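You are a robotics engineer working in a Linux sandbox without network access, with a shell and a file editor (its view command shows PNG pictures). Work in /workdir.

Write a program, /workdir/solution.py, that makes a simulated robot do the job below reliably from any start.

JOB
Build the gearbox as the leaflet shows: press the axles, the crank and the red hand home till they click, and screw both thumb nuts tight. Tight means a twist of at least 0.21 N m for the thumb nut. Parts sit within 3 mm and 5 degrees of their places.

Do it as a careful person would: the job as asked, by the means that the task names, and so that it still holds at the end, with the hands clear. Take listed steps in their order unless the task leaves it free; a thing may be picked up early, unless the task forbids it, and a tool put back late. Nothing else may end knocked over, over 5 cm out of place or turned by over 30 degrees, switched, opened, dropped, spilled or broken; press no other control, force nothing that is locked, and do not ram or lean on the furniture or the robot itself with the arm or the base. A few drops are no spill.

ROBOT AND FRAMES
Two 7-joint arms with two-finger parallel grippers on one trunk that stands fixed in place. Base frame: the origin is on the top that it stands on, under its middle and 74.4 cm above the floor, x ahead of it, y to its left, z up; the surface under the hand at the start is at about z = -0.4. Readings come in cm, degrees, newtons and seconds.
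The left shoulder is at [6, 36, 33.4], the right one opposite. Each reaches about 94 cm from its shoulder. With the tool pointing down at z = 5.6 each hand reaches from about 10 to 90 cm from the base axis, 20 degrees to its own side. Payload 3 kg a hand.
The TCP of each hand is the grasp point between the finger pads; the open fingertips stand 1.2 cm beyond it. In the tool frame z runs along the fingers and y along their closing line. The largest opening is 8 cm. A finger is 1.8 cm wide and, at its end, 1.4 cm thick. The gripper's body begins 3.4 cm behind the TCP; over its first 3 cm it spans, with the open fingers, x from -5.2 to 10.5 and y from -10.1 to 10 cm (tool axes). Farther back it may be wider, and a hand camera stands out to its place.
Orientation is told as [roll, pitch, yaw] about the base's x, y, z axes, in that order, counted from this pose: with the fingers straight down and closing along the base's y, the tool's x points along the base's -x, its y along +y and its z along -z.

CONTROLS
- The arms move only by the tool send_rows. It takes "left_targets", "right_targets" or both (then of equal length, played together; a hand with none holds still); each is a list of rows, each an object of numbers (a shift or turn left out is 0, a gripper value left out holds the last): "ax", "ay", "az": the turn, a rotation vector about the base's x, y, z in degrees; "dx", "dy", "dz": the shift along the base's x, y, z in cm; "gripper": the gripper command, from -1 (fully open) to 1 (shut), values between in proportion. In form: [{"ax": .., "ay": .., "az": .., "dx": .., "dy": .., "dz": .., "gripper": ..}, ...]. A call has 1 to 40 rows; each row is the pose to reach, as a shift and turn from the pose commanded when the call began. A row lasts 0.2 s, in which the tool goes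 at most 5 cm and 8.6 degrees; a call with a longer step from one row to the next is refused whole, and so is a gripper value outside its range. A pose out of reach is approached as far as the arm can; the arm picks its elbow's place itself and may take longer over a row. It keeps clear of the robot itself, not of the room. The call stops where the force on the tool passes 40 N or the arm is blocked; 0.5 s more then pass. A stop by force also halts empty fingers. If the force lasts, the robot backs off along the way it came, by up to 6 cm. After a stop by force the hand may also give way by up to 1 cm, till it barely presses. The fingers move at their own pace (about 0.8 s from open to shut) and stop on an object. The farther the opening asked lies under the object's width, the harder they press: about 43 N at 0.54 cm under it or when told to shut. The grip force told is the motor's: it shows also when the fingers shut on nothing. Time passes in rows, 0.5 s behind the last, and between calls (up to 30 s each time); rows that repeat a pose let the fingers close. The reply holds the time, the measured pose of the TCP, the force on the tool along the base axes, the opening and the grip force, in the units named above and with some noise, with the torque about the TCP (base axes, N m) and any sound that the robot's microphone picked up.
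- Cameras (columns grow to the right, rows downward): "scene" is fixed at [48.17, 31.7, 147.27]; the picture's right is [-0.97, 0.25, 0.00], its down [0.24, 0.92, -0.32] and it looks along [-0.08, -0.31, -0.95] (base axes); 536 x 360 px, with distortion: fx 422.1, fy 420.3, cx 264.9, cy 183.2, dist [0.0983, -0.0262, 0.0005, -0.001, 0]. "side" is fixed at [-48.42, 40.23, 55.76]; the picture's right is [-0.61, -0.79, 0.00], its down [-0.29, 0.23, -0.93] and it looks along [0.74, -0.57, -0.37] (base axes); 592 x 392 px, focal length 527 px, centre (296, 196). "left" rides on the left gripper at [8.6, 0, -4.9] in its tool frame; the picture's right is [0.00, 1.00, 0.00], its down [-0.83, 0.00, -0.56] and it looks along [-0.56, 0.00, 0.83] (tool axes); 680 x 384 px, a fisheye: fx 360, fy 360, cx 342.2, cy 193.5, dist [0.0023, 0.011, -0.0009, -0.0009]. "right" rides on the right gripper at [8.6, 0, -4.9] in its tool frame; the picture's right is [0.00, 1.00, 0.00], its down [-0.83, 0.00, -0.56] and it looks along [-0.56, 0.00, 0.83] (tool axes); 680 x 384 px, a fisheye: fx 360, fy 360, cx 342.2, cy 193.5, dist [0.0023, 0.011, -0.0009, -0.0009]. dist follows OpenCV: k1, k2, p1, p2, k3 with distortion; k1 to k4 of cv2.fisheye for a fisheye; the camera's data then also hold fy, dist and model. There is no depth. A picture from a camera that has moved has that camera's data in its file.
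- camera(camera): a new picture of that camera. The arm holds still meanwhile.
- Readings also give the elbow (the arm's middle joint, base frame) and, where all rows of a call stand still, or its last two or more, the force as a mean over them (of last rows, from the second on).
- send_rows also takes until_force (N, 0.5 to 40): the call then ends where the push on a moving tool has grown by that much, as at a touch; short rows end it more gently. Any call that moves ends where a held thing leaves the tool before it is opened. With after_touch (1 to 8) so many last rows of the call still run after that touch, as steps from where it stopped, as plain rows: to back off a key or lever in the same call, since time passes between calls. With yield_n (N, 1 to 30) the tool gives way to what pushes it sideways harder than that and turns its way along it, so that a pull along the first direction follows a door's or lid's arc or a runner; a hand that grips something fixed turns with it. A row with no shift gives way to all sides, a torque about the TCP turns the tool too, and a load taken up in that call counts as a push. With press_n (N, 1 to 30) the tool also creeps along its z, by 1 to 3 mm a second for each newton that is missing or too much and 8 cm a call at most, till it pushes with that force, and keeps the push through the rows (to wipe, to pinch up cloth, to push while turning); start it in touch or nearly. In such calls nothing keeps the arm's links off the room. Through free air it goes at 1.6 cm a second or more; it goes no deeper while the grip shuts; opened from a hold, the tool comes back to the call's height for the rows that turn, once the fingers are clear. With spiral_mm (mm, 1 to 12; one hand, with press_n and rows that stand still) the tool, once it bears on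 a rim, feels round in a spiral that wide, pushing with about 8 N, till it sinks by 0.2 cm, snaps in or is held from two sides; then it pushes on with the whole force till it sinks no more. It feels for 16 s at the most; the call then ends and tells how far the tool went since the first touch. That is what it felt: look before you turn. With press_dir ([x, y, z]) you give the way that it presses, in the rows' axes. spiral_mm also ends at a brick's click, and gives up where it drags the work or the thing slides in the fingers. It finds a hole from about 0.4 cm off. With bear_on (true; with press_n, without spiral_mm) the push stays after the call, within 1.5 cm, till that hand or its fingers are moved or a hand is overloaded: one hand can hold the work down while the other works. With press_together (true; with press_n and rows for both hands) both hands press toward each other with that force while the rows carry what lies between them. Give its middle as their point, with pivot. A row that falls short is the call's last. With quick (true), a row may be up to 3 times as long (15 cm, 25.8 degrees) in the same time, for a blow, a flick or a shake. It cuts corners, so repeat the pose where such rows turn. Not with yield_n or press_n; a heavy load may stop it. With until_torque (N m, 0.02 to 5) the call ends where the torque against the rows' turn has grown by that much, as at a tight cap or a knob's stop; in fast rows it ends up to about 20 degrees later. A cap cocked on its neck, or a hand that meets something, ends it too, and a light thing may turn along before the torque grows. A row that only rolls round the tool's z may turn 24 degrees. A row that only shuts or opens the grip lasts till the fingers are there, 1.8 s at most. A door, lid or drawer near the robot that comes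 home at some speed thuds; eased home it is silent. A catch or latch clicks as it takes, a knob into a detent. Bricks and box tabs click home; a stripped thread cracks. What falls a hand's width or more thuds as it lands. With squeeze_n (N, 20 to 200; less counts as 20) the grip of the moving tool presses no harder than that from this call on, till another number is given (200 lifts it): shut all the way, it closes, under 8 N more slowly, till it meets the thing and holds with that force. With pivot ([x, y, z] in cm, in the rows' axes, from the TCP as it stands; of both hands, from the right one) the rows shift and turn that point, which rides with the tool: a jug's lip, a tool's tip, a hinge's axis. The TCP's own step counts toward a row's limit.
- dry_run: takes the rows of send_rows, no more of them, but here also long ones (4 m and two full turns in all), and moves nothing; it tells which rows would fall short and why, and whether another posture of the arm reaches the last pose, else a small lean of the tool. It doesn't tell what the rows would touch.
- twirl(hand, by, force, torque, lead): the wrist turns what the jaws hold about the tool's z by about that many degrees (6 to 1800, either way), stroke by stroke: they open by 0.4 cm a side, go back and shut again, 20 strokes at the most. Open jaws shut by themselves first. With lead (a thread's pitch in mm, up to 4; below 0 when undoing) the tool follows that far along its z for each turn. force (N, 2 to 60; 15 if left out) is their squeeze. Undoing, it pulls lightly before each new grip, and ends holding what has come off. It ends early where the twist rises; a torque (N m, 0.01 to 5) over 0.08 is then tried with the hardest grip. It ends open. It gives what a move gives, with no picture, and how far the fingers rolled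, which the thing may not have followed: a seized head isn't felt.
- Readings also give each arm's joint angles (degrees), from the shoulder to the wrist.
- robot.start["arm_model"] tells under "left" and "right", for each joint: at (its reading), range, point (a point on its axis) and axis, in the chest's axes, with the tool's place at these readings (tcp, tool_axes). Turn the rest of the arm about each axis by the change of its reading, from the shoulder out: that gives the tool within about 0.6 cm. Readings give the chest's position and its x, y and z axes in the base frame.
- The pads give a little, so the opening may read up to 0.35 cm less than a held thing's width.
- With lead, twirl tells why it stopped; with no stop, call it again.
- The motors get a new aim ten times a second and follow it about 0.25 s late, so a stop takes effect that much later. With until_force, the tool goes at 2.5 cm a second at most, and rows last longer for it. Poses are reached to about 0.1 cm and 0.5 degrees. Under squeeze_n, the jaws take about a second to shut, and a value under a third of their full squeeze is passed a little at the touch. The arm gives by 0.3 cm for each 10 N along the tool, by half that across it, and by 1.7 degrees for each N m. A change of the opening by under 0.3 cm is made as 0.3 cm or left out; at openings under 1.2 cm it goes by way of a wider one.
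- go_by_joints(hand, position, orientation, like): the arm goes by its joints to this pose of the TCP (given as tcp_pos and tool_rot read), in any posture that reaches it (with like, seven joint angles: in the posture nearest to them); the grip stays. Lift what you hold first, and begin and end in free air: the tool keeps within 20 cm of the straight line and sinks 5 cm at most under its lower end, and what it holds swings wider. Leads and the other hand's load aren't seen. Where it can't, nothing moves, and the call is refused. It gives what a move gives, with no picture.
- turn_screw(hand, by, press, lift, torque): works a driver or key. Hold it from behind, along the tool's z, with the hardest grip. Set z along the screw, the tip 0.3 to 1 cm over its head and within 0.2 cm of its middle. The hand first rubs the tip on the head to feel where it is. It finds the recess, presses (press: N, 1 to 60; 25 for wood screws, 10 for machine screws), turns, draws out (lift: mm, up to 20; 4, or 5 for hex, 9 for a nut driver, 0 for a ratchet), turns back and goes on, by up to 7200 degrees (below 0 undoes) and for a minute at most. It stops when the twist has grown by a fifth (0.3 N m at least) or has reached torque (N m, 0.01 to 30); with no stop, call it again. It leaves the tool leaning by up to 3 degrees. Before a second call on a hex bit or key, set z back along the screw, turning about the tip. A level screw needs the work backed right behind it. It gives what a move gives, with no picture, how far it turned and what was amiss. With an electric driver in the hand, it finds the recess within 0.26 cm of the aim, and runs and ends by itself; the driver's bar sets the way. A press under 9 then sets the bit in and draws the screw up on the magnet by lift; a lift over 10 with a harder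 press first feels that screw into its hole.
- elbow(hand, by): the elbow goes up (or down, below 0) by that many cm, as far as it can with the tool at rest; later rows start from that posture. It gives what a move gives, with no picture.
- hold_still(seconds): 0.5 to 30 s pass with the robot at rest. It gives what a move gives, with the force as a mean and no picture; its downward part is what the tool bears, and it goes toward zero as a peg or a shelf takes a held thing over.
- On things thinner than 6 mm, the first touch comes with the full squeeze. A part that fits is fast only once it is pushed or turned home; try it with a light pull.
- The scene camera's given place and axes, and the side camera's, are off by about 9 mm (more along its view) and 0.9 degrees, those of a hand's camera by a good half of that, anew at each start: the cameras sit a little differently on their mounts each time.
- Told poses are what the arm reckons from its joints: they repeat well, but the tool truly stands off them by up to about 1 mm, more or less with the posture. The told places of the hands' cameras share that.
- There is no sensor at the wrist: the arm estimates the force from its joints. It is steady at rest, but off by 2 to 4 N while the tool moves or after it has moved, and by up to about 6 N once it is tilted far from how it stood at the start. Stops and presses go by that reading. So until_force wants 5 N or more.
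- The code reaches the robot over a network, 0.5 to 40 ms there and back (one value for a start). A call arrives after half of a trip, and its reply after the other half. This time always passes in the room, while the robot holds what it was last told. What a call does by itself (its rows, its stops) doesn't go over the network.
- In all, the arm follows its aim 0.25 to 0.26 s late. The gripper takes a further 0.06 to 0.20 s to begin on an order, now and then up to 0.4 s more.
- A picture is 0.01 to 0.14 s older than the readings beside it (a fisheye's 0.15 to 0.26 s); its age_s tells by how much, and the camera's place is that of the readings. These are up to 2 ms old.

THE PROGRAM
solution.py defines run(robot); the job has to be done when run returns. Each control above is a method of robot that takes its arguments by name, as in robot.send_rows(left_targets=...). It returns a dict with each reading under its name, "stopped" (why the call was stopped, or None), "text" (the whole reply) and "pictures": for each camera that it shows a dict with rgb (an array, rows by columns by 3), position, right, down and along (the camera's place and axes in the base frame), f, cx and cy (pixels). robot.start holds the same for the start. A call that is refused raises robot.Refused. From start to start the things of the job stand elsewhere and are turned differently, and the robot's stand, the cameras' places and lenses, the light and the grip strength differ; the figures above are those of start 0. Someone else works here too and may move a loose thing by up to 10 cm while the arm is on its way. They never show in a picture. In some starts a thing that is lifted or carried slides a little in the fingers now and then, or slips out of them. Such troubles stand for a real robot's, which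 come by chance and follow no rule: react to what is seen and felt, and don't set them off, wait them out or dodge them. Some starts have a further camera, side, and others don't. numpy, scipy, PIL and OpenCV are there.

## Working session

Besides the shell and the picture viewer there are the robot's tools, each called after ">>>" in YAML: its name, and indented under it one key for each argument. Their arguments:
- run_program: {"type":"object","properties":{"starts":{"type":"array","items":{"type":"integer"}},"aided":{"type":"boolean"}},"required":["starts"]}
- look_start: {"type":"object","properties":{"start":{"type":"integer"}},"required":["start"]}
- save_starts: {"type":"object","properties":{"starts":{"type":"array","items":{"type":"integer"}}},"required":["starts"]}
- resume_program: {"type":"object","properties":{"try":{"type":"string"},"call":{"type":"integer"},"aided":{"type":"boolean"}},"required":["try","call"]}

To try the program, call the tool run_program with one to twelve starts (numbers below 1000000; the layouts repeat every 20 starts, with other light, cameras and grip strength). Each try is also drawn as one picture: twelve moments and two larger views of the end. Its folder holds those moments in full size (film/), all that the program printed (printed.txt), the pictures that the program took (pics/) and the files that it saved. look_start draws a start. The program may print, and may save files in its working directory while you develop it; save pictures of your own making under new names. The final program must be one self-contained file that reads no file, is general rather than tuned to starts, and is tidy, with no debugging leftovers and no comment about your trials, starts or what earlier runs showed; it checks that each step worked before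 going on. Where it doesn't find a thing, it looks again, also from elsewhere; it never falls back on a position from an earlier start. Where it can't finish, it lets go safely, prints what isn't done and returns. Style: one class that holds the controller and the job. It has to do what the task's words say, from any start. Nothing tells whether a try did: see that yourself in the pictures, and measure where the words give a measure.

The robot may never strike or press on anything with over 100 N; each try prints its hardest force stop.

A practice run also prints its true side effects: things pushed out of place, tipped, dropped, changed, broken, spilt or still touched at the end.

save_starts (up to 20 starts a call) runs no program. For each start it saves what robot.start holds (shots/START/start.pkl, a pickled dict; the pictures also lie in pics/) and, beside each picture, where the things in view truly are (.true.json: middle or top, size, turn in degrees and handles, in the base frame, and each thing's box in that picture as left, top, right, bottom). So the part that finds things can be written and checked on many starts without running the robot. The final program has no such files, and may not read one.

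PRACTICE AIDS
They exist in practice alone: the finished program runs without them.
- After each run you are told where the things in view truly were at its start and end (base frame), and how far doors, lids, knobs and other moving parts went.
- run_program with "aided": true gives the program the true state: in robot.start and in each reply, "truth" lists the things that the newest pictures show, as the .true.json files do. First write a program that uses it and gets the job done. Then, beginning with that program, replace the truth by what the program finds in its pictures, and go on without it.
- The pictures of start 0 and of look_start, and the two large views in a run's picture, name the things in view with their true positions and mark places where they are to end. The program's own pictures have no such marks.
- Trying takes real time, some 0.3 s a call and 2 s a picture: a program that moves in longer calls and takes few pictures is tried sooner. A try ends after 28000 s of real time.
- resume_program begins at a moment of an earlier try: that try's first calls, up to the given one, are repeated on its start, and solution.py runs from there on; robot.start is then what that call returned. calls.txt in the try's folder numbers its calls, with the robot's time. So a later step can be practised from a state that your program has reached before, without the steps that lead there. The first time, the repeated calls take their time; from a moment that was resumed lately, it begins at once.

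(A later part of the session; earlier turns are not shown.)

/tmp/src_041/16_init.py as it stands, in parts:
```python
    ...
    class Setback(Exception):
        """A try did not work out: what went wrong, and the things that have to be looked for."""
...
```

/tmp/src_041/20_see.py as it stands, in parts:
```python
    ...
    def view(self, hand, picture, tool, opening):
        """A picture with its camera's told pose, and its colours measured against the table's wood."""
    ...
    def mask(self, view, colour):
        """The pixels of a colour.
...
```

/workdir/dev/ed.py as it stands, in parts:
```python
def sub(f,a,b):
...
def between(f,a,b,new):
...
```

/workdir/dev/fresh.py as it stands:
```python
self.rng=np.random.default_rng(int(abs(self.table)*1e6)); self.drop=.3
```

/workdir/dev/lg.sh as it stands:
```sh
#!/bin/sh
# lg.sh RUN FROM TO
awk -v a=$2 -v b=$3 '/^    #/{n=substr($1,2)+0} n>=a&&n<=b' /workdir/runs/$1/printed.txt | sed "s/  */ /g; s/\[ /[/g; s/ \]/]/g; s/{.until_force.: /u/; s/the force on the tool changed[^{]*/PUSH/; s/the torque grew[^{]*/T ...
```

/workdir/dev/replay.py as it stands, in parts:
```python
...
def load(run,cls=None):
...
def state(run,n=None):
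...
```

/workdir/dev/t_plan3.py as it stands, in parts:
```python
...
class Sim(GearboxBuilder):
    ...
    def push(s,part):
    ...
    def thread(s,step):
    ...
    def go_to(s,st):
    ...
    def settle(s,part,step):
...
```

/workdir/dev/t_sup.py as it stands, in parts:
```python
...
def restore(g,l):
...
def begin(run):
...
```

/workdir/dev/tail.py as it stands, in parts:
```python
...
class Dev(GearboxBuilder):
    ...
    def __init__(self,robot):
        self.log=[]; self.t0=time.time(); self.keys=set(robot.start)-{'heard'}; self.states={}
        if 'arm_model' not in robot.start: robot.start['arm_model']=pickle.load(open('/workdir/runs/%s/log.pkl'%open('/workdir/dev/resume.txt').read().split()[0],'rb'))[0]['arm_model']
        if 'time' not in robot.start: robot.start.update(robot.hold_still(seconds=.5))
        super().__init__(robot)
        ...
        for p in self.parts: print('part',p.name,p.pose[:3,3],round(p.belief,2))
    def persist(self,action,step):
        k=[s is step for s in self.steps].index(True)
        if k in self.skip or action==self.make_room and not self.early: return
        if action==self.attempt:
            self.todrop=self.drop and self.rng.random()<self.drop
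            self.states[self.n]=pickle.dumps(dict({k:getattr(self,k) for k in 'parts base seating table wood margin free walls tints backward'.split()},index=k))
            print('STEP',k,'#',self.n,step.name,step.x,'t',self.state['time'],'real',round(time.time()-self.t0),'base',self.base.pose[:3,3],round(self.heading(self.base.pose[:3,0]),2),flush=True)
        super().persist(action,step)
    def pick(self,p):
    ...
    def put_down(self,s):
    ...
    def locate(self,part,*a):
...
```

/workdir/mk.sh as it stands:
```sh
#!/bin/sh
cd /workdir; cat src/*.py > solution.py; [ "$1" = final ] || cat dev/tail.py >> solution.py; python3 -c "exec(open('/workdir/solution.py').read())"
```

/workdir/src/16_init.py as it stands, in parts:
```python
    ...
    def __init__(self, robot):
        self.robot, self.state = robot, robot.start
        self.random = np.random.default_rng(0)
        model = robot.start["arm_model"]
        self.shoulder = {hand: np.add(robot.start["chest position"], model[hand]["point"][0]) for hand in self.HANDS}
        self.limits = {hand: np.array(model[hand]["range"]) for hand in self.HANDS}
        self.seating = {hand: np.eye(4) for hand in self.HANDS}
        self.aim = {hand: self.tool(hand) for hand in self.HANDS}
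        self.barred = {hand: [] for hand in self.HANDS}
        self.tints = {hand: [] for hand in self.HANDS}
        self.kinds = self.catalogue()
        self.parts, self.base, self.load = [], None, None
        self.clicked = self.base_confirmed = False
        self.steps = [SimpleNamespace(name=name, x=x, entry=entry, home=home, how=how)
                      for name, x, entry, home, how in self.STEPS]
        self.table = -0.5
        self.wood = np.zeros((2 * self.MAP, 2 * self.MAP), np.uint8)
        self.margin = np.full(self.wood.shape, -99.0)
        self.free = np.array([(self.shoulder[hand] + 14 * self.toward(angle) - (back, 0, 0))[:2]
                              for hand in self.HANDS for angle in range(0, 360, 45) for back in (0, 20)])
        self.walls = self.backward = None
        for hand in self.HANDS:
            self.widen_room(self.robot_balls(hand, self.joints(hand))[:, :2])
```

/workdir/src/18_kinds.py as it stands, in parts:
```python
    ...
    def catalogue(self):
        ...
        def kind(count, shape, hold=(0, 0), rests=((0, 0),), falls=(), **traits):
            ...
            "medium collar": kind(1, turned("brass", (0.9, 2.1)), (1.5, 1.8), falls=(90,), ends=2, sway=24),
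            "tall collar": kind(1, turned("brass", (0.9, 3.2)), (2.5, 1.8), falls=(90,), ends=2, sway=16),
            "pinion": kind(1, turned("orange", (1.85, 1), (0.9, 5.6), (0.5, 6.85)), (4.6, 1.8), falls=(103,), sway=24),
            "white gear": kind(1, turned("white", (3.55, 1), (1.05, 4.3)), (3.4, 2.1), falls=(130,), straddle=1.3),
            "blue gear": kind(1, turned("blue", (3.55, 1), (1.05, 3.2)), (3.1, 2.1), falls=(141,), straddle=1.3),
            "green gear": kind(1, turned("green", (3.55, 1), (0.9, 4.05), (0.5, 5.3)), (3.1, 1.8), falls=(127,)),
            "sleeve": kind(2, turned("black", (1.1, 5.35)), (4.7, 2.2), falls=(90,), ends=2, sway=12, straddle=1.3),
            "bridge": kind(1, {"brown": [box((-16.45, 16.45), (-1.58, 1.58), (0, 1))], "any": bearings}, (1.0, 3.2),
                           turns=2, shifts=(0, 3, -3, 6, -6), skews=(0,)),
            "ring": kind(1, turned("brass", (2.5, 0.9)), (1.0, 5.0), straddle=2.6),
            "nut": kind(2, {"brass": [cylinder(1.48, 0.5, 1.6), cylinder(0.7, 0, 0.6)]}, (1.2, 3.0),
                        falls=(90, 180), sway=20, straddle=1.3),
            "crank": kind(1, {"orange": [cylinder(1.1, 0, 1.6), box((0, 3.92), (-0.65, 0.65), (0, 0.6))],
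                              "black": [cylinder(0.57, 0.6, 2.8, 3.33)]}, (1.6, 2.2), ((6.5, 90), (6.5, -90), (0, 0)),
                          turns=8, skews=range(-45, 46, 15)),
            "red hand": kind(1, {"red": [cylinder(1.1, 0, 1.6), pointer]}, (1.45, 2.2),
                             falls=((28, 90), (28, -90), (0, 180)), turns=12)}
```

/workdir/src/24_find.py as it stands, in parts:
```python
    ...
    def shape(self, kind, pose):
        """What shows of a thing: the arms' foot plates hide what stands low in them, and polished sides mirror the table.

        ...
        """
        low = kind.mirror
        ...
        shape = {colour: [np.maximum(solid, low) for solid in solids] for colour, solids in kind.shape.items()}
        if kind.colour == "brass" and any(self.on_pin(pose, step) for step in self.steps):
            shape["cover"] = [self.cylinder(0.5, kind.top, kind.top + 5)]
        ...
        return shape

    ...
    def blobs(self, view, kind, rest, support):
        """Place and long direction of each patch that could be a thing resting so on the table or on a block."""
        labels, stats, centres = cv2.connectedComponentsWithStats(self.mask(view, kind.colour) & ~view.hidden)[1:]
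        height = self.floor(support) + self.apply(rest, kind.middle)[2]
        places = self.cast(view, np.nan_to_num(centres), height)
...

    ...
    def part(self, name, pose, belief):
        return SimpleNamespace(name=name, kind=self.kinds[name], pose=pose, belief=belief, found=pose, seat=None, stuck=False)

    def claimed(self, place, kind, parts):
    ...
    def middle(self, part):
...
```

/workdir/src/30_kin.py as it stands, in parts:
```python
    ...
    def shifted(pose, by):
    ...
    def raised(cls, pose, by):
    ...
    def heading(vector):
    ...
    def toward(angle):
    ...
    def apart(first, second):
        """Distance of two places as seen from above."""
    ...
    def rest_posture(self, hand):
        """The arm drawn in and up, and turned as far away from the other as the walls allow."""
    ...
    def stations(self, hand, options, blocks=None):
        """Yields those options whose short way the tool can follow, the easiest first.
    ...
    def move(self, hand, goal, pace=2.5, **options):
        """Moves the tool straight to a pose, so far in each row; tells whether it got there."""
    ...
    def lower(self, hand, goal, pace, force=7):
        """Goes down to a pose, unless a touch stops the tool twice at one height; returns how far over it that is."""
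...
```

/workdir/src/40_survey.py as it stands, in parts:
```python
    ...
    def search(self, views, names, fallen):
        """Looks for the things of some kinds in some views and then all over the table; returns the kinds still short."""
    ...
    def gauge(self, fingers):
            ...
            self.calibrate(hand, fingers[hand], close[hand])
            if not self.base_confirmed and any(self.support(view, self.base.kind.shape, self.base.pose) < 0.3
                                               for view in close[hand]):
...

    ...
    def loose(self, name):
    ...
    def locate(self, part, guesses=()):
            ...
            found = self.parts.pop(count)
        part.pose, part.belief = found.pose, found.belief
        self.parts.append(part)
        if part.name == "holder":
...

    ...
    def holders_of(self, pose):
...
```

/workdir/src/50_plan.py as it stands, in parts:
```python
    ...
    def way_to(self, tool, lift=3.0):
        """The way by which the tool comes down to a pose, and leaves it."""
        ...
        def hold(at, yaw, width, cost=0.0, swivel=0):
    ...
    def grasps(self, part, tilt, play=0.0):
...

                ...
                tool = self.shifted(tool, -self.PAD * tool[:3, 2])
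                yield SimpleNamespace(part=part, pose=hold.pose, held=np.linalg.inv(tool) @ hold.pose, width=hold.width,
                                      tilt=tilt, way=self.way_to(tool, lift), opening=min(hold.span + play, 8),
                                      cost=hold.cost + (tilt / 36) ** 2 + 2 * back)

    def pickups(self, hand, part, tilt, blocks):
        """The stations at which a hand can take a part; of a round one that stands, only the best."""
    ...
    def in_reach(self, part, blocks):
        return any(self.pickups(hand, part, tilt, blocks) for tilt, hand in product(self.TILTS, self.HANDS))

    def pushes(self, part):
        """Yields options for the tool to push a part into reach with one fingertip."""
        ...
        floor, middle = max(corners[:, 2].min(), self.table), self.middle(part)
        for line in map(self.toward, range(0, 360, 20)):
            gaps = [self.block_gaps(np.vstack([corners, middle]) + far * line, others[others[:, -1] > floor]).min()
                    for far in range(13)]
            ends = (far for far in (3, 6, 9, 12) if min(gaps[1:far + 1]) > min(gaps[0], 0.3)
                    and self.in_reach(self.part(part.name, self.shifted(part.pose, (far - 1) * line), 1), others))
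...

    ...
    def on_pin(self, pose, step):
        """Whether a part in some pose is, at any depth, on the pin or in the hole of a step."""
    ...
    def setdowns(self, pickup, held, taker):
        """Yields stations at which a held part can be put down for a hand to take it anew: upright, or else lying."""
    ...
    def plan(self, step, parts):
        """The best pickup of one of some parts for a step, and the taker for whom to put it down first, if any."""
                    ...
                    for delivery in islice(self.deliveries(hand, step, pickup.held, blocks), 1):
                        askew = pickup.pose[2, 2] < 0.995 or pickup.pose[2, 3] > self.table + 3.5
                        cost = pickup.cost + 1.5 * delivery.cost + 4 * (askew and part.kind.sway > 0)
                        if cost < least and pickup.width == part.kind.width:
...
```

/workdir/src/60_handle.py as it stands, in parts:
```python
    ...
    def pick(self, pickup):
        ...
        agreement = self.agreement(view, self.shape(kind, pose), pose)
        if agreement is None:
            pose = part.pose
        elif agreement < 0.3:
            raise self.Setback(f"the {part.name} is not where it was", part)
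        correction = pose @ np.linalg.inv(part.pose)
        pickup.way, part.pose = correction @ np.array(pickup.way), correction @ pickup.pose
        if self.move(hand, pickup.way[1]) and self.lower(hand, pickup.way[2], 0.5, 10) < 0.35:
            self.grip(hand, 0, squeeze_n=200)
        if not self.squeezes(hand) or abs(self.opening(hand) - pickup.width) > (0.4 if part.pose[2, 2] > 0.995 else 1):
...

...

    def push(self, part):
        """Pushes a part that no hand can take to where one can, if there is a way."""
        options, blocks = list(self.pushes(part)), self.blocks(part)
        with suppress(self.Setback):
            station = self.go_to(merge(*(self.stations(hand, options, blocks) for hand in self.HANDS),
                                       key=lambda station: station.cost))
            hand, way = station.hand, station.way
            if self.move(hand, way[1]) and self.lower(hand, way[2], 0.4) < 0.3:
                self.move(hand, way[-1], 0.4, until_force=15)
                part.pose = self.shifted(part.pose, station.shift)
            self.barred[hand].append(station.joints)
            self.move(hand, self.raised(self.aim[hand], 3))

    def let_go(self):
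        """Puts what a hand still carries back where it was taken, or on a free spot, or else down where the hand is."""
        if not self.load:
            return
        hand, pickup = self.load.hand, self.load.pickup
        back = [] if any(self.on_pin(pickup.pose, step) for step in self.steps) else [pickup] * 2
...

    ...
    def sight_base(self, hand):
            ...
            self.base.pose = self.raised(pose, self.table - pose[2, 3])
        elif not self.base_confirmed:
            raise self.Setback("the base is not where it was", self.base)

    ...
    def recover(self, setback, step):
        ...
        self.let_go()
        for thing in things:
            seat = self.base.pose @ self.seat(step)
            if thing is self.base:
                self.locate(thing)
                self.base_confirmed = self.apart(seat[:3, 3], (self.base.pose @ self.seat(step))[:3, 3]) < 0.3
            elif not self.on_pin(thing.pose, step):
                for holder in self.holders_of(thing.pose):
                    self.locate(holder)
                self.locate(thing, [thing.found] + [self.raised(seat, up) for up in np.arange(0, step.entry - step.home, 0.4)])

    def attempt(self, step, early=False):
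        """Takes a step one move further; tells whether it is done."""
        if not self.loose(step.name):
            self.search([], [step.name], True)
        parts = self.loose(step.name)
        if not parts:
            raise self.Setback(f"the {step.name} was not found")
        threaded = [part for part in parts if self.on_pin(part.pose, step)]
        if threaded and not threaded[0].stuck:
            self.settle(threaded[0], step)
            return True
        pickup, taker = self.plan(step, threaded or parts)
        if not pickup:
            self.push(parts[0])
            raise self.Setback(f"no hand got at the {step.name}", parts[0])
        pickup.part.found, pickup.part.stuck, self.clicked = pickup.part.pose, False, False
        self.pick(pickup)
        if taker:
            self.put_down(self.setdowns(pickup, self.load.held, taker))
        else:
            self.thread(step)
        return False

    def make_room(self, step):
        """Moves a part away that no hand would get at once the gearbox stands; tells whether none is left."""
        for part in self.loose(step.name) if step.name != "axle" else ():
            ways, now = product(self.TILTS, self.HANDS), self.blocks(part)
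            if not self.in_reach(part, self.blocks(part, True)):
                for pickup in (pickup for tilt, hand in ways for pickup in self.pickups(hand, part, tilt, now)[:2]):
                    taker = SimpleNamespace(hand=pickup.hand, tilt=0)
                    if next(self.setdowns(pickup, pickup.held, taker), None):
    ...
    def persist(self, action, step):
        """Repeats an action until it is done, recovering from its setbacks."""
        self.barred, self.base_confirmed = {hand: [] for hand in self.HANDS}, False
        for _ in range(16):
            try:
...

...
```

View /workdir/v/a.png

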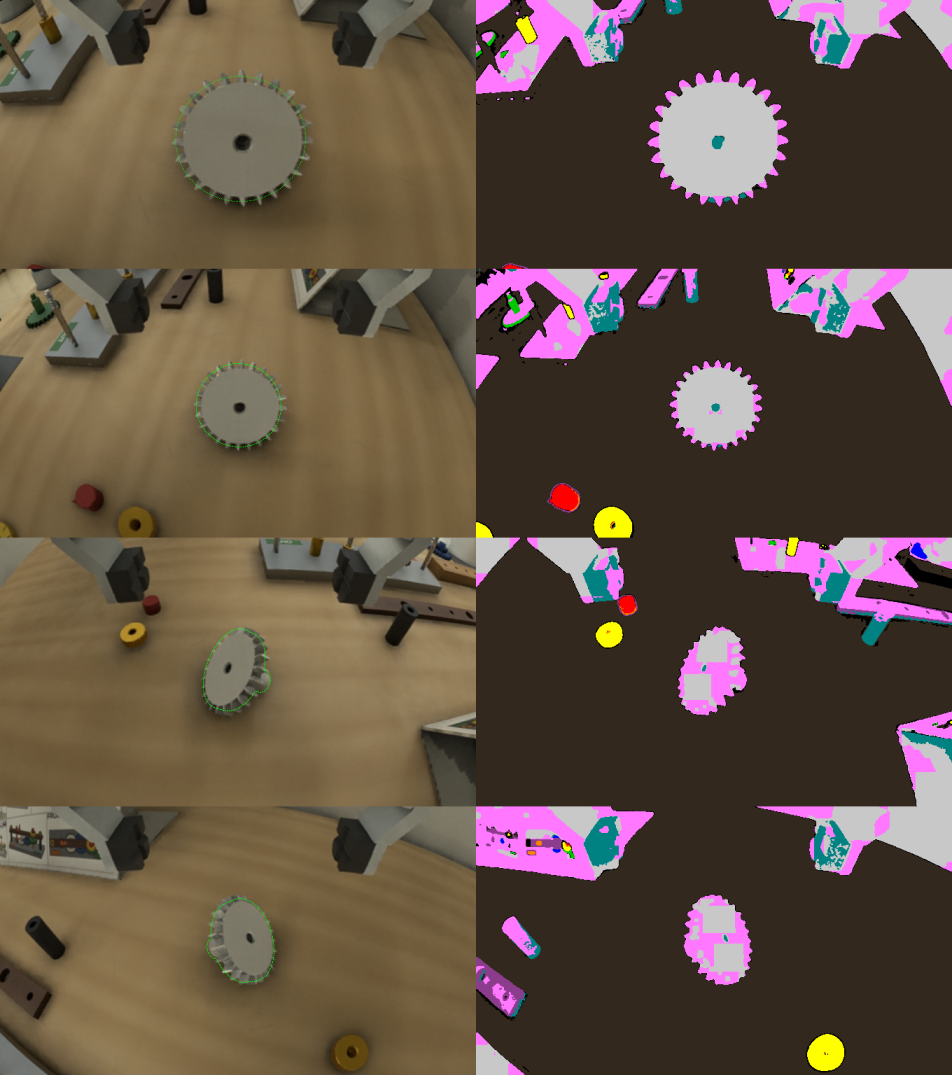

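```bash
cd /workdir && grep -E "pick crank|put down crank" runs/042_start21/printed.txt; n=$(grep -B1 -m1 "missed the crank" runs/042_start21/printed.txt | head -1 | awk '{print substr($1,2)}'); sh dev/lg.sh 042_start21 $((n-7)) $n; echo; n=$(grep -B2 -m1 "bridge sits" runs/042_start15/printed.txt | head -1 | awk '{print substr($1,2)}'); sh dev/lg.sh 042_start15 $((n-42)) $((n+30)) | cut -c1-110
```

```text
  pick crank left [11.04 26.09  0.32] tilt -41 w 5.1 cost 3.69 [ -26.   27.   89.  169.  -45.   65. -161.]
  pick crank left [11.01 26.22  0.32] tilt -41 w 5.1 cost 4.33 [ -27.   27.   89.  170.  -45.   65. -161.]
  pick crank left [10.99 26.19  0.32] tilt -41 w 5.1 cost 5.12 [ -31.   72.   80.  165.  -69.  102. -141.]
  pick crank left [10.98 26.21  0.32] tilt -41 w 5.1 cost 5.18 [ 149.  -72. -100.  166.  -69.  102. -141.]
  pick crank left [11.   26.21  0.32] tilt 50 w 2.8 cost 2.95 [-13.   9.  37. 167.  16.  54.   9.]
  put down crank [42.   20.    0.42] -0.0
  pick crank left [42.   20.    0.42] tilt -10 w 5.1 cost 0.58 [  30.   13.   -7.  146.   -0.   31. -189.]
  put down crank [42.   20.   -0.78] 1.0
  pick crank left [42.   20.   -0.78] tilt 0 w 2.2 cost 0.09 [ 24.   8.  -0. 157.   0.  16. -90.]
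 #1076 l go_b [17.03 10.75 14.94] [0.4 -41.2 87.] F [-0.7 -0.4 -0.4] Tz 0.09 op 5.79 0.0 
 #1076 REFUSED go_by_joints it found no way there; nothing moved
 #1077 l [12.27 21.71 7.99] [0.1 -41. 87.1] F [-0.9 -1.1 -0.2] Tz 0.15 op 5.79 0.0 
 #1079 look
 agree pick 0.98
 #1080 l [12.34 23.56 5.58] [0.2 -41.5 87.6] F [-0.7 -2.7 -0.6] Tz 0.13 op 5.79 0.0 {left hand out of reach, approached as far as the arm can: row 2 (
 #1081 l [12.33 23.56 5.58] [0.2 -41.5 87.6] F [-0.9 -2.6 -0.7] Tz 0.12 op 5.79 0.1 
 #1082 l [12.44 23.77 5.27] [0.2 -41.5 88.1] F [-2.4 -0.8 -1.2] Tz -0.07 op 5.79 0.0 {left hand out of reach, approached as far as the arm can: row 1 
 #1083 l [12.2 21.8 7.99] [0.2 -41.5 88.1] F [-1.4 0.7 0.7] Tz -0.04 op 5.79 0.0 
Setback: the fingers missed the crank.

 #797 look ([26.2, -0.8, 3.8], -175.0, 0, [1.2, 6.5])
 #797 support 0.76
 #798 l u7} [26.36 -0.86 8.79] [-0.2 0.1 -88.1] F [1.6 0.1 -0.9] Tz 0.05 op 1.3 0.1 
 #799 l u7} [26.34 -0.86 7.76] [-0.2 0.1 -88.1] F [0.5 0.4 1.] Tz 0.03 op 1.3 0.0 PUSH
 #800 l [26.37 -0.85 7.99] [-0.2 0. -88.1] F [0.1 0.4 0.4] Tz -0.04 op 1.3 0.1 
 #801 l u7} [26.35 -0.87 7.74] [-0.2 0.1 -88.1] F [-0.1 0. 0.7] Tz -0.02 op 1.3 0.1 PUSH
 #802 l [26.26 -0.82 12.37] [-0.2 0. -88.1] F [-0.5 0.6 -1.] Tz -0.08 op 1.3 0.1 
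 feel 14.48 7.35 -> -0.049
STEP 14 # 802 bridge 0.0 t 1328.1 real 1859 base [25.86 13.63 -0.76] -88.28
 pick bridge right [39.45 13.26 -0.78] tilt 0 w 3.2 cost 0.61 [58. 34. 0. 111. -0. 35. -36.]
 #803 r [28.13 -48.8 69.28] [0.2 10. -29.8] F [3. 0.6 0.2] Tz 0.0 op 5.02 0.1 
 #804 l go_b [51.9 27.41 40.81] [-1. 4.9 -24.1] F [1.3 0.4 -0.1] Tz -0.07 op 1.3 0.1 
 #805 l go_b [25.59 52.4 69.28] [0.2 10.1 40.] F [-0.8 0.9 -1.] Tz 0.01 op 1.3 0.1 
 #806 r go_b [54.35 -32.44 46.92] [0.9 15.5 6.1] F [1. -2.2 -0.5] Tz -0.16 op 5.02 0.1 
 #807 r go_b [49.17 -2.71 16.65] [1.1 20.4 41.5] F [0.2 -3. 1.4] Tz -0.26 op 5.02 0.0 
 #808 r go_b [39.23 16.28 7.59] [0. 0.2 93.6] F [0.2 -1.2 0.1] Tz -0.17 op 5.02 0.0 
 #810 look ([39.4, 13.3, -0.3], -86.0, 0, [-0.8, 0.2])
 agree pick 0.95
 #811 r [39.26 16.27 3.6] [-0.1 0. 94.] F [-0.8 0.4 0.8] Tz 0.02 op 5.02 0.1 
 #812 r u10} [39.26 16.32 0.54] [-0.1 0. 94.] F [-0.9 0.4 0.9] Tz 0.08 op 5.02 0.1 
 #813 r {squeeze_n: 200} [39.26 16.32 0.54] [-0.1 0. 94.] F [-0.7 0.3 0.9] Tz 0.09 op 3.16 33.2 
 #814 r [39.26 16.29 3.63] [-0.1 0. 94.] F [-0.9 -0.7 -3.7] Tz -0.14 op 3.16 32.8 
 #815 r [39.21 16.24 7.53] [0. 0. 94.] F [-1.5 0.3 -0.8] Tz -0.11 op 3.16 32.7 
 picked: op 3.16 held [3.04 0. 1.32]
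 #816 r go_b [25.84 16.7 14.39] [-0.1 0.1 91.8] F [-0.7 -1.2 -0.5] Tz -0.04 op 3.16 32.5 
 #818 look ([26.0, 13.7, 13.5], -89.0, 0, [12.9, 14.0])
 #818 support 0.6
 #819 r [25.85 16.71 14.37] [-0.1 0.1 91.8] F [-0.9 -1.4 -0.6] Tz -0.03 op 3.16 33.0 
 #820 r u7} [25.8 16.69 12.56] [-0.1 0.1 91.8] F [0.5 -0.2 1.3] Tz 0.02 op 3.16 33.2 
 #821 r u7} [25.84 16.72 11.31] [-0.1 0.1 91.8] F [0.3 -1.4 2.] Tz -0.13 op 3.16 33.6 PUSH
 #822 r [25.82 16.72 11.51] [-0.1 0.1 91.8] F [-0.4 -1.3 0.9] Tz -0.14 op 3.16 33.2 
 #823 r u7} [25.86 16.66 10.56] [-0.1 0. 91.7] F [-1.7 -1.5 1.2] Tz -0.17 op 3.16 33.0 PUSH
 #824 r [25.85 16.66 10.85] [-0.1 0.1 91.7] F [-1.5 -1. -1.2] Tz -0.23 op 3.16 33.4 
 #825 r u7} [25.86 16.64 10.55] [-0.1 0.1 91.7] F [-1.2 -1.5 -0.5] Tz -0.1 op 3.16 33.2 PUSH
 #826 r u7} [25.85 16.64 10.54] [-0.1 0.1 91.8] F [-1.2 -1.5 -0.1] Tz -0.16 op 3.16 33.2 PUSH
 #827 r [25.83 16.65 10.81] [-0.1 0.1 91.8] F [-0.4 -0.9 -1.9] Tz -0.09 op 3.16 33.0 
 #828 r u7} [25.84 16.63 10.5] [-0.1 0.2 91.8] F [0.4 -0.9 -1.1] Tz -0.02 op 3.16 33.0 PUSH
 #829 r [25.83 16.63 10.59] [-0.1 0.2 91.8] F [0.7 -0.6 -0.9] Tz 0.01 op 4.18 0.1 
 #830 r [25.81 16.7 14.4] [-0.1 0.2 91.7] F [1.2 -0.7 -1.6] Tz -0.09 op 4.18 0.0 
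 #831 r [25.8 16.72 14.38] [-0.1 0.2 91.8] F [1.3 -0.7 -1.5] Tz -0.1 op 0.0 25.7 
 #832 r go_b [25.89 13.62 13.22] [-0.1 0. 91.8] F [-0.4 1.2 0.8] Tz -0.08 op 0.0 25.4 
 #834 look ([25.9, 13.5, 8.8], -89.0, 8, [6.3, 11.3])
 #834 support 0.61
 #835 r u7} [25.87 13.67 10.64] [-0.1 0. 91.7] F [-0.3 -1. 1.7] Tz -0.17 op 0.0 25.6 PUSH
 #836 r [25.79 13.73 10.88] [-0.1 -0.1 92.2] F [-0.1 -0.4 0.6] Tz -0.19 op 0.0 25.8 
 #837 r u7} [25.78 13.65 10.63] [-0.1 0. 92.2] F [0. -0.3 1.8] Tz -0.2 op 0.0 25.9 PUSH
 #838 r [25.79 13.66 13.25] [-0.1 0. 92.2] F [0.6 -2. -2.1] Tz -0.16 op 0.0 25.5 
 feel 0.0 8.35 -> 1.841
Setback: the bridge sits 18 mm high.
 pick bridge right [25.86 13.63 8.43] tilt 0 w 3.2 cost 0.01 [68. 12. -0. 130. 0. 38. -24.]
 #839 r [25.78 13.66 13.23] [-0.1 0. 92.2] F [0.6 -2. -2.] Tz -0.15 op 5.02 0.0 
 #840 r go_b [25.89 13.63 16.82] [-0.1 0. 91.7] F [0.7 -0.7 -1.5] Tz -0.09 op 5.02 0.1 
 #842 look ([26.0, 13.5, 8.8], -89.0, 7, [6.4, 11.2])
 agree pick 0.76
 #843 r [26.03 13.4 12.76] [0. 0.1 91.2] F [-0.2 0.2 -2.2] Tz -0.06 op 5.02 0.1 
 #844 r u10} [26.07 13.5 9.79] [0. 0.1 91.3] F [1.1 0.2 -1.2] Tz 0.02 op 5.02 0.1 
 #845 r {squeeze_n: 200} [26.06 13.49 9.78] [0. 0.1 91.2] F [0.8 0.1 -1.2] Tz 0.02 op 3.13 32.3 
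 #846 r [26.04 13.45 12.77] [0. 0.2 91.2] F [-0.4 -0.4 -1.9] Tz -0.18 op 3.13 33.3 
 #847 r [26.05 13.45 16.78] [0. 0.2 91.2] F [0. 0.6 -1.3] Tz -0.15 op 3.13 32.5 
 picked: op 3.13 held [0.01 0. 1.35]
 #848 r go_b [39.95 14.08 7.74] [0. 0.1 91.3] F [-0.5 -0.1 -1.1] Tz -0.22 op 3.13 32.6 
 #849 r [39.92 14.03 3.68] [0. 0.1 91.3] F [-0.6 -1.7 0.8] Tz -0.15 op 3.13 32.6 
 #850 r u7} [39.97 13.99 0.75] [0. 0.5 91.2] F [-0.3 0.6 1.2] Tz 0.08 op 3.13 32.5 
 #851 r [39.97 13.99 0.75] [0. 0.4 91.2] F [-0.4 0.5 0.7] Tz 0.1 op 4.44 0.0 
 #852 r [39.95 14.02 3.74] [0. 0.4 91.2] F [0.3 -0.4 -2.7] Tz -0.15 op 4.44 0.1 
 #853 r [39.97 13.98 7.72] [0. 0.4 91.2] F [-1.1 0.2 -0.5] Tz -0.35 op 4.44 0.0 
 put down bridge [40. 14. -0.76] 1.0
 pick bridge right [40. 14. -0.76] tilt 0 w 3.2 cost 0.05 [56. 32. 0. 115. -0. 33. -36.]
 #854 r [39.99 13.99 7.69] [0. 0.4 91.2] F [-0.8 0.8 -0.3] Tz -0.31 op 5.02 0.1 
 #855 r go_b [39.97 14.02 7.63] [0. 0. 91.6] F [-0.9 0.7 0.] Tz -0.22 op 5.02 0.0 
 #857 look ([40.0, 13.9, -0.3], -89.0, 0, [-0.8, 0.2])
 agree pick 0.97
 #858 r [40. 14. 3.56] [0. 0.1 91.1] F [1. -1.6 0.2] Tz -0.01 op 5.02 0.0 
 #859 r u10} [40.02 13.97 0.6] [0. 0. 91.1] F [-0.4 -1.5 -0.3] Tz -0.2 op 5.02 0.1 
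 #860 r {squeeze_n: 200} [40.03 13.97 0.61] [0. 0. 91.1] F [-0.2 -1.5 -0.3] Tz -0.22 op 3.13 32.9 
 #861 r [40.04 13.89 3.57] [0. 0. 91.1] F [0.8 -2. -1.2] Tz -0.32 op 3.13 32.9 
 #862 r [40.01 13.88 7.57] [0. 0. 91.1] F [0.9 -1.3 -2.2] Tz -0.15 op 3.13 33.7 
 picked: op 3.13 held [0.02 0. 1.37]
 #863 r go_b [25.75 13.7 14.4] [-0.1 0.2 91.9] F [0.3 -1. -0.9] Tz -0.16 op 3.13 33.1 
 #865 look ([25.8, 13.7, 13.4], -88.0, 0, [12.9, 14.0])
 #865 support 0.6
 #866 r [25.76 13.7 14.36] [-0.1 0.2 91.9] F [0.4 -1. -0.9] Tz -0.16 op 3.13 33.0 
 #867 r u7} [25.74 13.73 12.62] [-0.1 0.2 91.9] F [3.4 -0.3 1.5] Tz -0.08 op 3.13 32.7 
 #868 r u7} [25.73 13.69 10.24] [-0.1 0.2 91.9] F [-0.5 0.3 1.5] Tz -0.09 op 3.13 32.6 
```

```bash
cd /workdir && rm -rf /tmp/src_042 && cp -r src /tmp/src_042 && cat dev/ed.py && cat > /tmp/e1.py <<'E'
import sys; sys.path.insert(0,'/workdir/dev')
from ed import *
sub('16_init','self.clicked = self.base_confirmed = False','self.clicked = False')
sub('24_find','''        return SimpleNamespace(name=name, kind=self.kinds[name], pose=pose, belief=belief, found=pose, seat=None, stuck=False)
''','''        return SimpleNamespace(name=name, kind=self.kinds[name], pose=pose, belief=belief, seat=None,
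                               taken_at=[], stuck=False, confirmed=False)
''')
sub('24_find','''        if kind.colour == "brass" and any(''','''        if kind.colour == "white" and pose[2, 2] < 0:
            shape = {"grey": shape["white"]}
        if kind.colour == "brass" and any(''')
sub('24_find','''        labels, stats, centres = cv2.connectedComponentsWithStats(self.mask(view, kind.colour) & ~view.hidden)[1:]
''','''        colour = next(iter(self.shape(kind, rest)))
        labels, stats, centres = cv2.connectedComponentsWithStats(self.mask(view, colour) & ~view.hidden)[1:]
''')
sub('40_survey','if not self.base_confirmed and any(','if not self.base.confirmed and any(')
sub('40_survey','''        part.pose, part.belief = found.pose, found.belief
''','''        part.confirmed = np.linalg.norm(self.middle(found) - self.middle(part)) < 0.3
        part.pose, part.belief = found.pose, found.belief
''')
sub('60_handle','''        if agreement is None:
            pose = part.pose
        elif agreement < 0.3:
''','''        if agreement is None or agreement < 0.3 and part.confirmed:
            pose = part.pose
        elif agreement < 0.3:
''')
sub('60_handle','''        pickup.way, part.pose = correction @ np.array(pickup.way), correction @ pickup.pose
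''','''        pickup.way, part.pose = correction @ np.array(pickup.way), correction @ pickup.pose
        part.taken_at, part.stuck, self.clicked = [part.pose], False, False
''')
sub('60_handle','elif not self.base_confirmed:','elif not self.base.confirmed:')
between('60_handle','''        for thing in things:
            seat =''','''    def persist(''','''        for thing in things:
            seat = self.base.pose @ self.seat(step)
            if thing is self.base:
                self.locate(thing)
            elif not self.on_pin(thing.pose, step):
                for holder in self.holders_of(thing.pose):
                    self.locate(holder)
                self.locate(thing, thing.taken_at + [self.raised(seat, up) for up in np.arange(0, step.entry - step.home, 0.4)])

    def attempt(self, step):
        """Takes a step one move further, keeping to a part that was taken before; tells whether it is done."""
        if not self.loose(step.name):
            self.search([], [step.name], True)
        parts = self.loose(step.name)
        if not parts:
            raise self.Setback(f"the {step.name} was not found")
        threaded = [part for part in parts if self.on_pin(part.pose, step)]
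        if threaded and not threaded[0].stuck:
            self.settle(threaded[0], step)
            return True
        parts = threaded or [part for part in parts if part.taken_at] or parts
        pickup, taker = self.plan(step, parts)
        if not pickup:
            self.push(parts[0])
            raise self.Setback(f"no hand got at the {step.name}", parts[0])
        self.pick(pickup)
        if taker:
            self.put_down(self.setdowns(pickup, self.load.held, taker))
        else:
            self.thread(step)
        return False

    def make_room(self, step):
        """Moves a part away that no hand would get at once the gearbox stands; tells whether none is left."""
        for part in self.loose(step.name) if step.name != "axle" else ():
            ways, now = product(self.TILTS, self.HANDS), self.blocks(part)
            if not self.in_reach(part, self.blocks(part, True)):
                for pickup in (pickup for tilt, hand in ways for pickup in self.pickups(hand, part, tilt, now)[:2]):
                    taker = SimpleNamespace(hand=pickup.hand, tilt=0)
                    if next(self.setdowns(pickup, pickup.held, taker), None):
                        self.pick(pickup)
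                        self.put_down(self.setdowns(pickup, self.load.held, taker))
                        return False
                if not self.in_reach(part, now) and self.push(part):
                    raise self.Setback(f"no hand got at the {step.name}", part)
        return True

''')
sub('60_handle','''        self.barred, self.base_confirmed = {hand: [] for hand in self.HANDS}, False
''','''        self.barred = {hand: [] for hand in self.HANDS}
        for part in self.parts:
            part.confirmed = False
''')
between('60_handle','''    def push(self''','''    def let_go(''','''    def push(self, part):
        """Pushes a part that no hand can take to where one can; tells whether there was a way."""
        options, blocks = list(self.pushes(part)), self.blocks(part)
        try:
            station = self.go_to(merge(*(self.stations(hand, options, blocks) for hand in self.HANDS),
                                       key=lambda station: station.cost))
        except self.Setback:
            return False
        hand, way = station.hand, station.way
        behind = self.move(hand, way[1]) and self.lower(hand, way[2], 0.4) < 0.3
        if behind:
            self.move(hand, way[-1], 0.5, until_force=15)
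            part.pose = self.shifted(part.pose, station.shift)
        self.barred[hand].append(station.joints)
        self.move(hand, self.raised(self.aim[hand], 3))
        return behind

''')
sub('18_kinds','shifts=(0, 3, -3, 6, -6)','shifts=(0, 3, -3, 6, -6, 9, -9)')
sub('50_plan','''        for line in map(self.toward, range(0, 360, 20)):
''','''        for turn in range(0, 360, 90 if part.name == "bridge" else 20):
            line = self.toward(self.heading(part.pose[:3, 0]) + turn)
''')
sub('50_plan','''                    for far in range(13)]
            ends = (far for far in (3, 6, 9, 12) if''','''                    for far in range(19)]
            ends = (far for far in range(3, 19, 3) if''')
sub('50_plan','''askew = pickup.pose[2, 2] < 0.995 or pickup.pose[2, 3] > self.table + 3.5
''','''askew = pickup.pose[2, 2] < 0.995 or pickup.pose[2, 3] > self.table + 3.5 or abs(pickup.held[0, 3]) > 7
''')
E
python3 /tmp/e1.py; grep -n "\.found\|base_confirmed" src/*.py dev/tail.py; ./mk.sh; cat dev/t_drop2.py | head -40; cat dev/replay.py
```

```text
def sub(f,a,b):
    s=open(f).read(); assert a in s,(f,a); open(f,'w').write(s.replace(a,b))
def between(f,a,b,new):
    s=open(f).read(); i=s.index(a); j=s.index(b,i) if b else len(s); open(f,'w').write(s[:i]+new+s[j:])
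src/16_init.py:28:        self.clicked = self.base_confirmed = False
src/40_survey.py:116:            if not self.base_confirmed and any(self.support(view, self.base.kind.shape, self.base.pose) < 0.3
src/60_handle.py:124:        elif not self.base_confirmed:
src/60_handle.py:261:                self.base_confirmed = self.apart(seat[:3, 3], (self.base.pose @ self.seat(step))[:3, 3]) < 0.3
src/60_handle.py:265:                self.locate(thing, [thing.found] + [self.raised(seat, up) for up in np.arange(0, step.entry - step.home, 0.4)])
src/60_handle.py:282:        pickup.part.found, pickup.part.stuck, self.clicked = pickup.part.pose, False, False
src/60_handle.py:298:                        part.found = part.pose
src/60_handle.py:306:        self.barred, self.base_confirmed = {hand: [] for hand in self.HANDS}, False
from t_drop import *
from multiprocessing import Pool
def one(run):
    out=[]; ims=[]
    for g,n,name,where,V,L in drops(run):
        t=time.time(); C=sorted(g.candidates(V,name,True),key=lambda p:-p.belief)
        C=[c for c in C if g.apart(g.middle(c),where)<14]
        if not C: out.append(f'{n} {name} none'); ims.append(crop(g,V[0],{'x':[g.cylinder(7,0,0)]},g.pose(where),130,None,0,f'{n} NO {name}')); continue
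        c=C[0]; D=[d.belief for d in C if g.apart(g.middle(d),g.middle(c))>2]
        out.append(f'{n} {name} {c.belief:.2f}/{max(D+[0]):.2f} up {c.pose[2,2]:.2f} z {g.apply(c.pose,c.kind.corners)[:,2].min()-g.table:.1f} {time.time()-t:.0f}s')
        v=g.nearest_views(V,g.middle(c),1)[0]; ims.append(crop(g,v,c.kind.shape,c.pose,130,None,10,f'{n} {c.belief:.2f}'))
    return run+' '+'; '.join(out),ims
R=Pool(2).map(one,('029_start41','029_start43','029_start48','029_start57'))
for r in R: print(r[0])
sheet([i for r in R for i in r[1]],10,'/workdir/v/b.png')
from off import *
import os,json
from PIL import Image
def load(run,cls=None):
    start,log=pickle.load(open(f'/workdir/runs/{run}/log.pkl','rb'))
    rb=Rb(); rb.start=start; g=(cls or GearboxBuilder)(rb)
    pics=sorted((f for f in glob.glob(f'/workdir/runs/{run}/pics/*.png') if not os.path.basename(f).startswith('000')),key=lambda f:int(os.path.basename(f).split('_')[0]))
    assert len(pics)>=len(log),(len(pics),len(log))
    for l,f in zip(log,pics[len(pics)-len(log):]): l['file']=f
    return g,log
def mk(g,l):
    p=dict(l['pic']); p['rgb']=np.array(Image.open(l['file']).convert('RGB'))
    return g.view(l['hand'],p,l['tool'],l['opening'])
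def state(run,n=None):
    g,log=load(run); S=pickle.load(open(f'/workdir/runs/{run}/states.pkl','rb')); n=n or min(S)
    st=pickle.loads(S[n]); k=st.pop('left'); vars(g).update(st); g.steps=g.steps[-k:]
    for p in g.parts: p.kind=g.kinds[p.name]
    g.state=dict(g.state); g.widen_room(g.free)
    for h in g.HANDS: g.state[h+'_joint angles']=g.rest_posture(h)
    return g,log
SURV=sorted(os.path.basename(d) for d in glob.glob('/workdir/runs/02[78]_start*'))
TN={'gearbox base':'base','short brass collar':'short collar','medium brass collar':'medium collar','tall brass collar':'tall collar','input pinion':'pinion','output gear':'green gear','pillar sleeve':'sleeve','wooden bridge':'bridge','scale ring':'ring','steel axle':'axle','thumb nut':'nut','indicator hand':'red hand','crank':'crank','axle holder':'holder','leaflet':'leaflet'}
def tname(t): return TN.get(t['name']) or ('white gear' if t['size'][2]>4 else 'blue gear')
def truth(log): return [(tname(t),np.array(t['centre']),t) for t in {(t['name'],round(t['centre'][0]),round(t['centre'][1])):t for l in log for t in l['truth'] or []}.values()]
def report(g,T):
    out=[]
    for name,c,t in T:
        d=min([g.apart(p.pose[:3,3],c) for p in g.parts if p.name==name]+[99])
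        if d>.45: out.append(f'{name}@{c[:2].round()} {d:.1f}')
    out+=[f'lack {n}' for n in ('nut','crank','red hand','holder') if g.lacking(n)]
    return out,[f'{p.name} {p.belief:.2f}' for p in g.parts if p.belief<.5 and p.name!='axle']
def layout(run):
    g,log=state(run)
    g.parts=[r for r in pickle.load(open('/workdir/data/id.pkl','rb')) if r[0]==run][0][1]
    g.parts=[g.part(p.name,p.pose,p.belief) for p in g.parts]
    g.base=[p for p in g.parts if p.name=='base'][0]
    g.steps=[SimpleNamespace(name=n,x=x,entry=e,home=h,how=w) for n,x,e,h,w in g.STEPS]
    return gTraceback (most recent call last):
  File "/tmp/e1.py", line 3, in <module>
    sub('16_init','self.clicked = self.base_confirmed = False','self.clicked = False')
    ~~~^^^^^^^^^^^^^^^^^^^^^^^^^^^^^^^^^^^^^^^^^^^^^^^^^^^^^^^^^^^^^^^^^^^^^^^^^^^^^^^
  File "/workdir/dev/ed.py", line 2, in sub
    s=open(f).read(); assert a in s,(f,a); open(f,'w').write(s.replace(a,b))
      ~~~~^^^
FileNotFoundError: [Errno 2] No such file or directory: '16_init'
```

```bash
cd /workdir && cat > dev/ed.py <<'E'
def P(f): return f if '/' in f else f'/workdir/src/{f}.py'
def sub(f,a,b):
    f=P(f); s=open(f).read(); assert a in s,(f,a); open(f,'w').write(s.replace(a,b))
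def between(f,a,b,new):
    f=P(f); s=open(f).read(); i=s.index(a); j=s.index(b,i) if b else len(s); open(f,'w').write(s[:i]+new+s[j:])
E
python3 - <<'E'
s=open('/tmp/e1.py').read()
a=s.index("sub('60_handle','''        pickup.way, part.pose"); b=s.index("sub('60_handle','elif not")
s=s[:a]+"""sub('60_handle','''        self.go_to([pickup])
''','''        part.taken_at, part.stuck, self.clicked = [part.pose], False, False
        self.go_to([pickup])
''')
"""+s[b:]
exec(s)
E
grep -n "\.found\|base_confirmed" src/*.py dev/tail.py; ./mk.sh
cat > dev/t_from.py <<'E'
"""t_from.py RUN[,N] ...: offline planner from the parts as they were at the look numbered N (default: last)"""
from t_plan3 import *
from t_sup import restore,begin
def one2(a):
    run,*n=a.split(','); b=io.StringIO(); t=time.time()
    with contextlib.redirect_stdout(b):
        g,log=begin(run); l=[l for l in log if l['by'].startswith(('pick','inspect')) and l['n']<=int((n or [99999])[0])][-1]; restore(g,l); g.__class__=Sim
        g.state=dict(g.state)
        for h in g.HANDS: g.state[h+'_joint angles']=g.rest_posture(h)
        k=sum(p.seat is not None for p in g.parts); print(a,'from step',k)
        try:
            for g.phase,act,steps in (('early',g.make_room,g.steps*(k==0)),('',g.attempt,g.steps[k:k+1])):
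                for step in steps:
                    g.t=time.time()
                    for i in range(6):
                        with contextlib.suppress(KeyError):
                            if act(step): break
                    else: print('loop')
        except Exception: print(traceback.format_exc()[-200:])
    return b.getvalue()
if __name__=='__main__':
    for o in Pool(2).imap(one2,sys.argv[1:]): print(o,end='',flush=True)
E
cd dev; grep -m1 "^STEP 0" ../runs/042_start16/printed.txt; OMP_NUM_THREADS=1 timeout 560 python3 t_from.py 042_start13 042_start16 042_start16,$(( $(grep -m1 "^STEP 0" ../runs/042_start16/printed.txt | awk '{print $4}') + 10 )) 042_start18
```

```text
STEP 0 # 150 axle -8.175 t 226.8 real 271 base [29.35  0.96 -0.83] -94.21
042_start13 from step 14
  push bridge [10.  5.] 309 None 9s
  9.742],
       [ 0.975, -0.224,  0.   ,  5.164],
       [ 0.   ,  0.   ,  1.   , -0.078],
       [ 0.   ,  0.   ,  0.   ,  1.   ]]), belief=1, seat=None, taken_at=[], stuck=False, confirmed=False))

042_start16 from step 14
  push bridge [37.  0.] 345 ('left', array([-0., -9.,  0.]), np.float64(1.7), 8, array([  8.,  29.,   7., 126.,   9.,  75.,   9.])) 2s
  relay  bridge left [37. -9.] tilt 20 w 3.2 c 2.2 -> [42. -2.] up 1.0 c 0.2 3s
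042_start16,160 from step 0
  push bridge [37.  0.] 310 ('right', array([-0., -9.,  0.]), np.float64(1.7), 8, array([  62.,   40.,    0.,   99.,   -0.,   40., -118.])) 1s
042_start18 from step 9
, line 1022, in look_from
  File "<string>", line 937, in travel
  File "<string>", line 956, in swing
  File "<string>", line 901, in call
AttributeError: 'Rb' object has no attribute 'go_by_joints'
```

```bash
cd /workdir && python3 - <<'E'
import sys; sys.path.insert(0,'/workdir/dev')
from ed import *
sub('18_kinds','shifts=(0, 3, -3, 6, -6, 9, -9)','shifts=(0, 3, -3, 6, -6, 10, -10, 15, -15)')
sub('50_plan','''askew = pickup.pose[2, 2] < 0.995 or pickup.pose[2, 3] > self.table + 3.5 or abs(pickup.held[0, 3]) > 7
''','''askew = pickup.pose[2, 2] < 0.995 or pickup.pose[2, 3] > self.table + 3.5 or pickup.sags
''')
sub('50_plan','''                yield SimpleNamespace(part=part, pose=hold.pose, held=np.linalg.inv(tool) @ hold.pose, width=hold.width,
                                      tilt=tilt, way=self.way_to(tool, lift), opening=min(hold.span + play, 8),
                                      cost=hold.cost + (tilt / 36) ** 2 + 2 * back)
''','''                held = np.linalg.inv(tool) @ hold.pose
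                yield SimpleNamespace(part=part, pose=hold.pose, held=held, width=hold.width, tilt=tilt,
                                      way=self.way_to(tool, lift), opening=min(hold.span + play, 8),
                                      sags=np.linalg.norm(held[:3, 3]) > 8, cost=hold.cost + (tilt / 36) ** 2 + 2 * back)
''')
sub('50_plan','''        return any(self.pickups(hand, part, tilt, blocks) for tilt, hand in product(self.TILTS, self.HANDS))
''','''        return any(not pickup.sags for tilt, hand in product(self.TILTS, self.HANDS)
                   for pickup in self.pickups(hand, part, tilt, blocks))
''')
E
./mk.sh; cd dev; OMP_NUM_THREADS=1 timeout 560 python3 t_from.py 042_start13 042_start16 042_start16,160 042_start18,569
```

```text
042_start13 from step 14
  push bridge [10.  5.] 309 None 12s
  9.742],
       [ 0.975, -0.224,  0.   ,  5.164],
       [ 0.   ,  0.   ,  1.   , -0.078],
       [ 0.   ,  0.   ,  0.   ,  1.   ]]), belief=1, seat=None, taken_at=[], stuck=False, confirmed=False))

042_start16 from step 14
  push bridge [37.  0.] 172 ('left', array([ -0., -12.,   0.]), np.float64(2.2), 8, array([  8.,  29.,   7., 126.,   9.,  75.,   9.])) 3s
042_start16,160 from step 0
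  push bridge [37.  0.] 159 ('left', array([ -0., -12.,   0.]), np.float64(2.3), 8, array([  2.,  22.,  13., 134.,   6.,  64.,  12.])) 2s
042_start18,569 from step 9
  relay  white gear right [ 52. -31.] tilt 0 w 7.1 c 0.1 -> [ 52. -32.] up 0.0 c 3.2 1s
  relay  white gear right [ 52. -32.] tilt -10 w 2.1 c 0.2 -> [ 44. -20.] up 1.0 c 0.4 3s
```

```bash
cd /workdir/dev && cat > t_x.py <<'E'
from t_sup import *
g,log=begin('042_start13'); l=log[-1]; restore(g,l); g.state=dict(g.state)
for h in g.HANDS: g.state[h+'_joint angles']=g.rest_posture(h)
p=g.loose('bridge')[0]; B=g.blocks(p)
for far in (-3,-6,-9,-12,-15,3,6):
    q=g.part('bridge',p.pose@g.pose((far,0,0)),1)
    P=[k for t,h in product(g.TILTS,g.HANDS) for k in g.pickups(h,q,t,B)]
    print(far,q.pose[:2,3],[(k.hand[0],k.tilt,round(np.linalg.norm(k.held[:3,3])),round(k.cost,1)) for k in sorted(P,key=lambda k:k.cost)[:3]])
for far in (3,6,9):
    g.in_reach=lambda q,b: g.apart(q.pose[:3,3],p.pose[:3,3])>far-1.5
    O=list(g.pushes(p))
    for h in g.HANDS: print(far,h,len(O),[(s.shift.round().tolist(),round(s.cost,1),s.opening) for s in islice(g.stations(h,[o for o in O if o.shift[1]<-1],B),3)])
E
OMP_NUM_THREADS=1 python3 t_x.py | sed 's/np.float64//g'
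```

```text
-3 [10.413  2.24 ] []
-6 [11.084 -0.684] [('l', 0, 15, (3.3)), ('l', 0, 15, (3.4))]
-9 [11.755 -3.608] [('l', 20, 15, (3.7)), ('l', -20, 15, (3.7)), ('r', 20, 15, (6.4))]
-12 [12.426 -6.532] [('l', -20, 15, (3.8)), ('l', 20, 15, (4.1)), ('r', 32, 15, (6.4))]
-15 [13.097 -9.456] [('l', 0, 6, (1.8)), ('l', 0, 6, (1.9)), ('l', -20, 10, (2.7))]
3 [9.071 8.088] []
6 [ 8.4   11.012] []
3 left 506 [([1.0, -3.0, 0.0], (3.0), 8)]
3 right 506 []
6 left 506 []
6 right 506 []
9 left 506 []
9 right 506 []
```

```bash
cd /workdir && cp dev/fresh.py dev/fresh_hook.py && : > dev/fresh.py && ./mk.sh && cd dev && OMP_NUM_THREADS=1 timeout 570 python3 t_plan3.py 21 36 24 33 2>&1 | cut -c1-140
```

```text
21 base [29.  3.] -94 time 44
   short collar right [ 19. -37.] tilt 50 c 2.2 d 0.4 2s
   tall collar right [ 16. -26.] tilt 50 c 2.1 d 0.4 2s
  relay  crank left [11. 26.] tilt -41 w 5.1 c 3.9 -> [42. 20.] up 1.0 c 0.2 3s
36 base [29.  1.] -94 time 45
  relay early medium collar right [ 14. -29.] tilt 56 w 1.8 c 4.0 -> [ 42. -36.] up 1.0 c 0.1 9s
  relay early bridge left [39.  4.] tilt 0 w 3.2 c 3.6 -> [42. 10.] up 1.0 c 1.1 0s
  relay  crank left [30. 43.] tilt -24 w 5.1 c 1.1 -> [40. 48.] up 1.0 c 0.3 1s
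24 base [30. 17.] 77 time 32
   short collar right [ 21. -31.] tilt 41 c 1.4 d 0.5 1s
   green gear right [ 12. -23.] tilt 50 c 2.1 d 0.3 3s
     screw right tilt 20 c 1.2
  relay  crank left [50. 37.] tilt -20 w 5.1 c 0.6 -> [44. 20.] up 1.0 c 0.5 2s
33 base [19.  6.] 97 time 38
     feel nut left tilt 32 c 1.7
     screw right tilt 20 c 1.5
  relay  crank left [51. 44.] tilt -10 w 5.1 c 0.4 -> [40. 22.] up 1.0 c 0.7 2s
```

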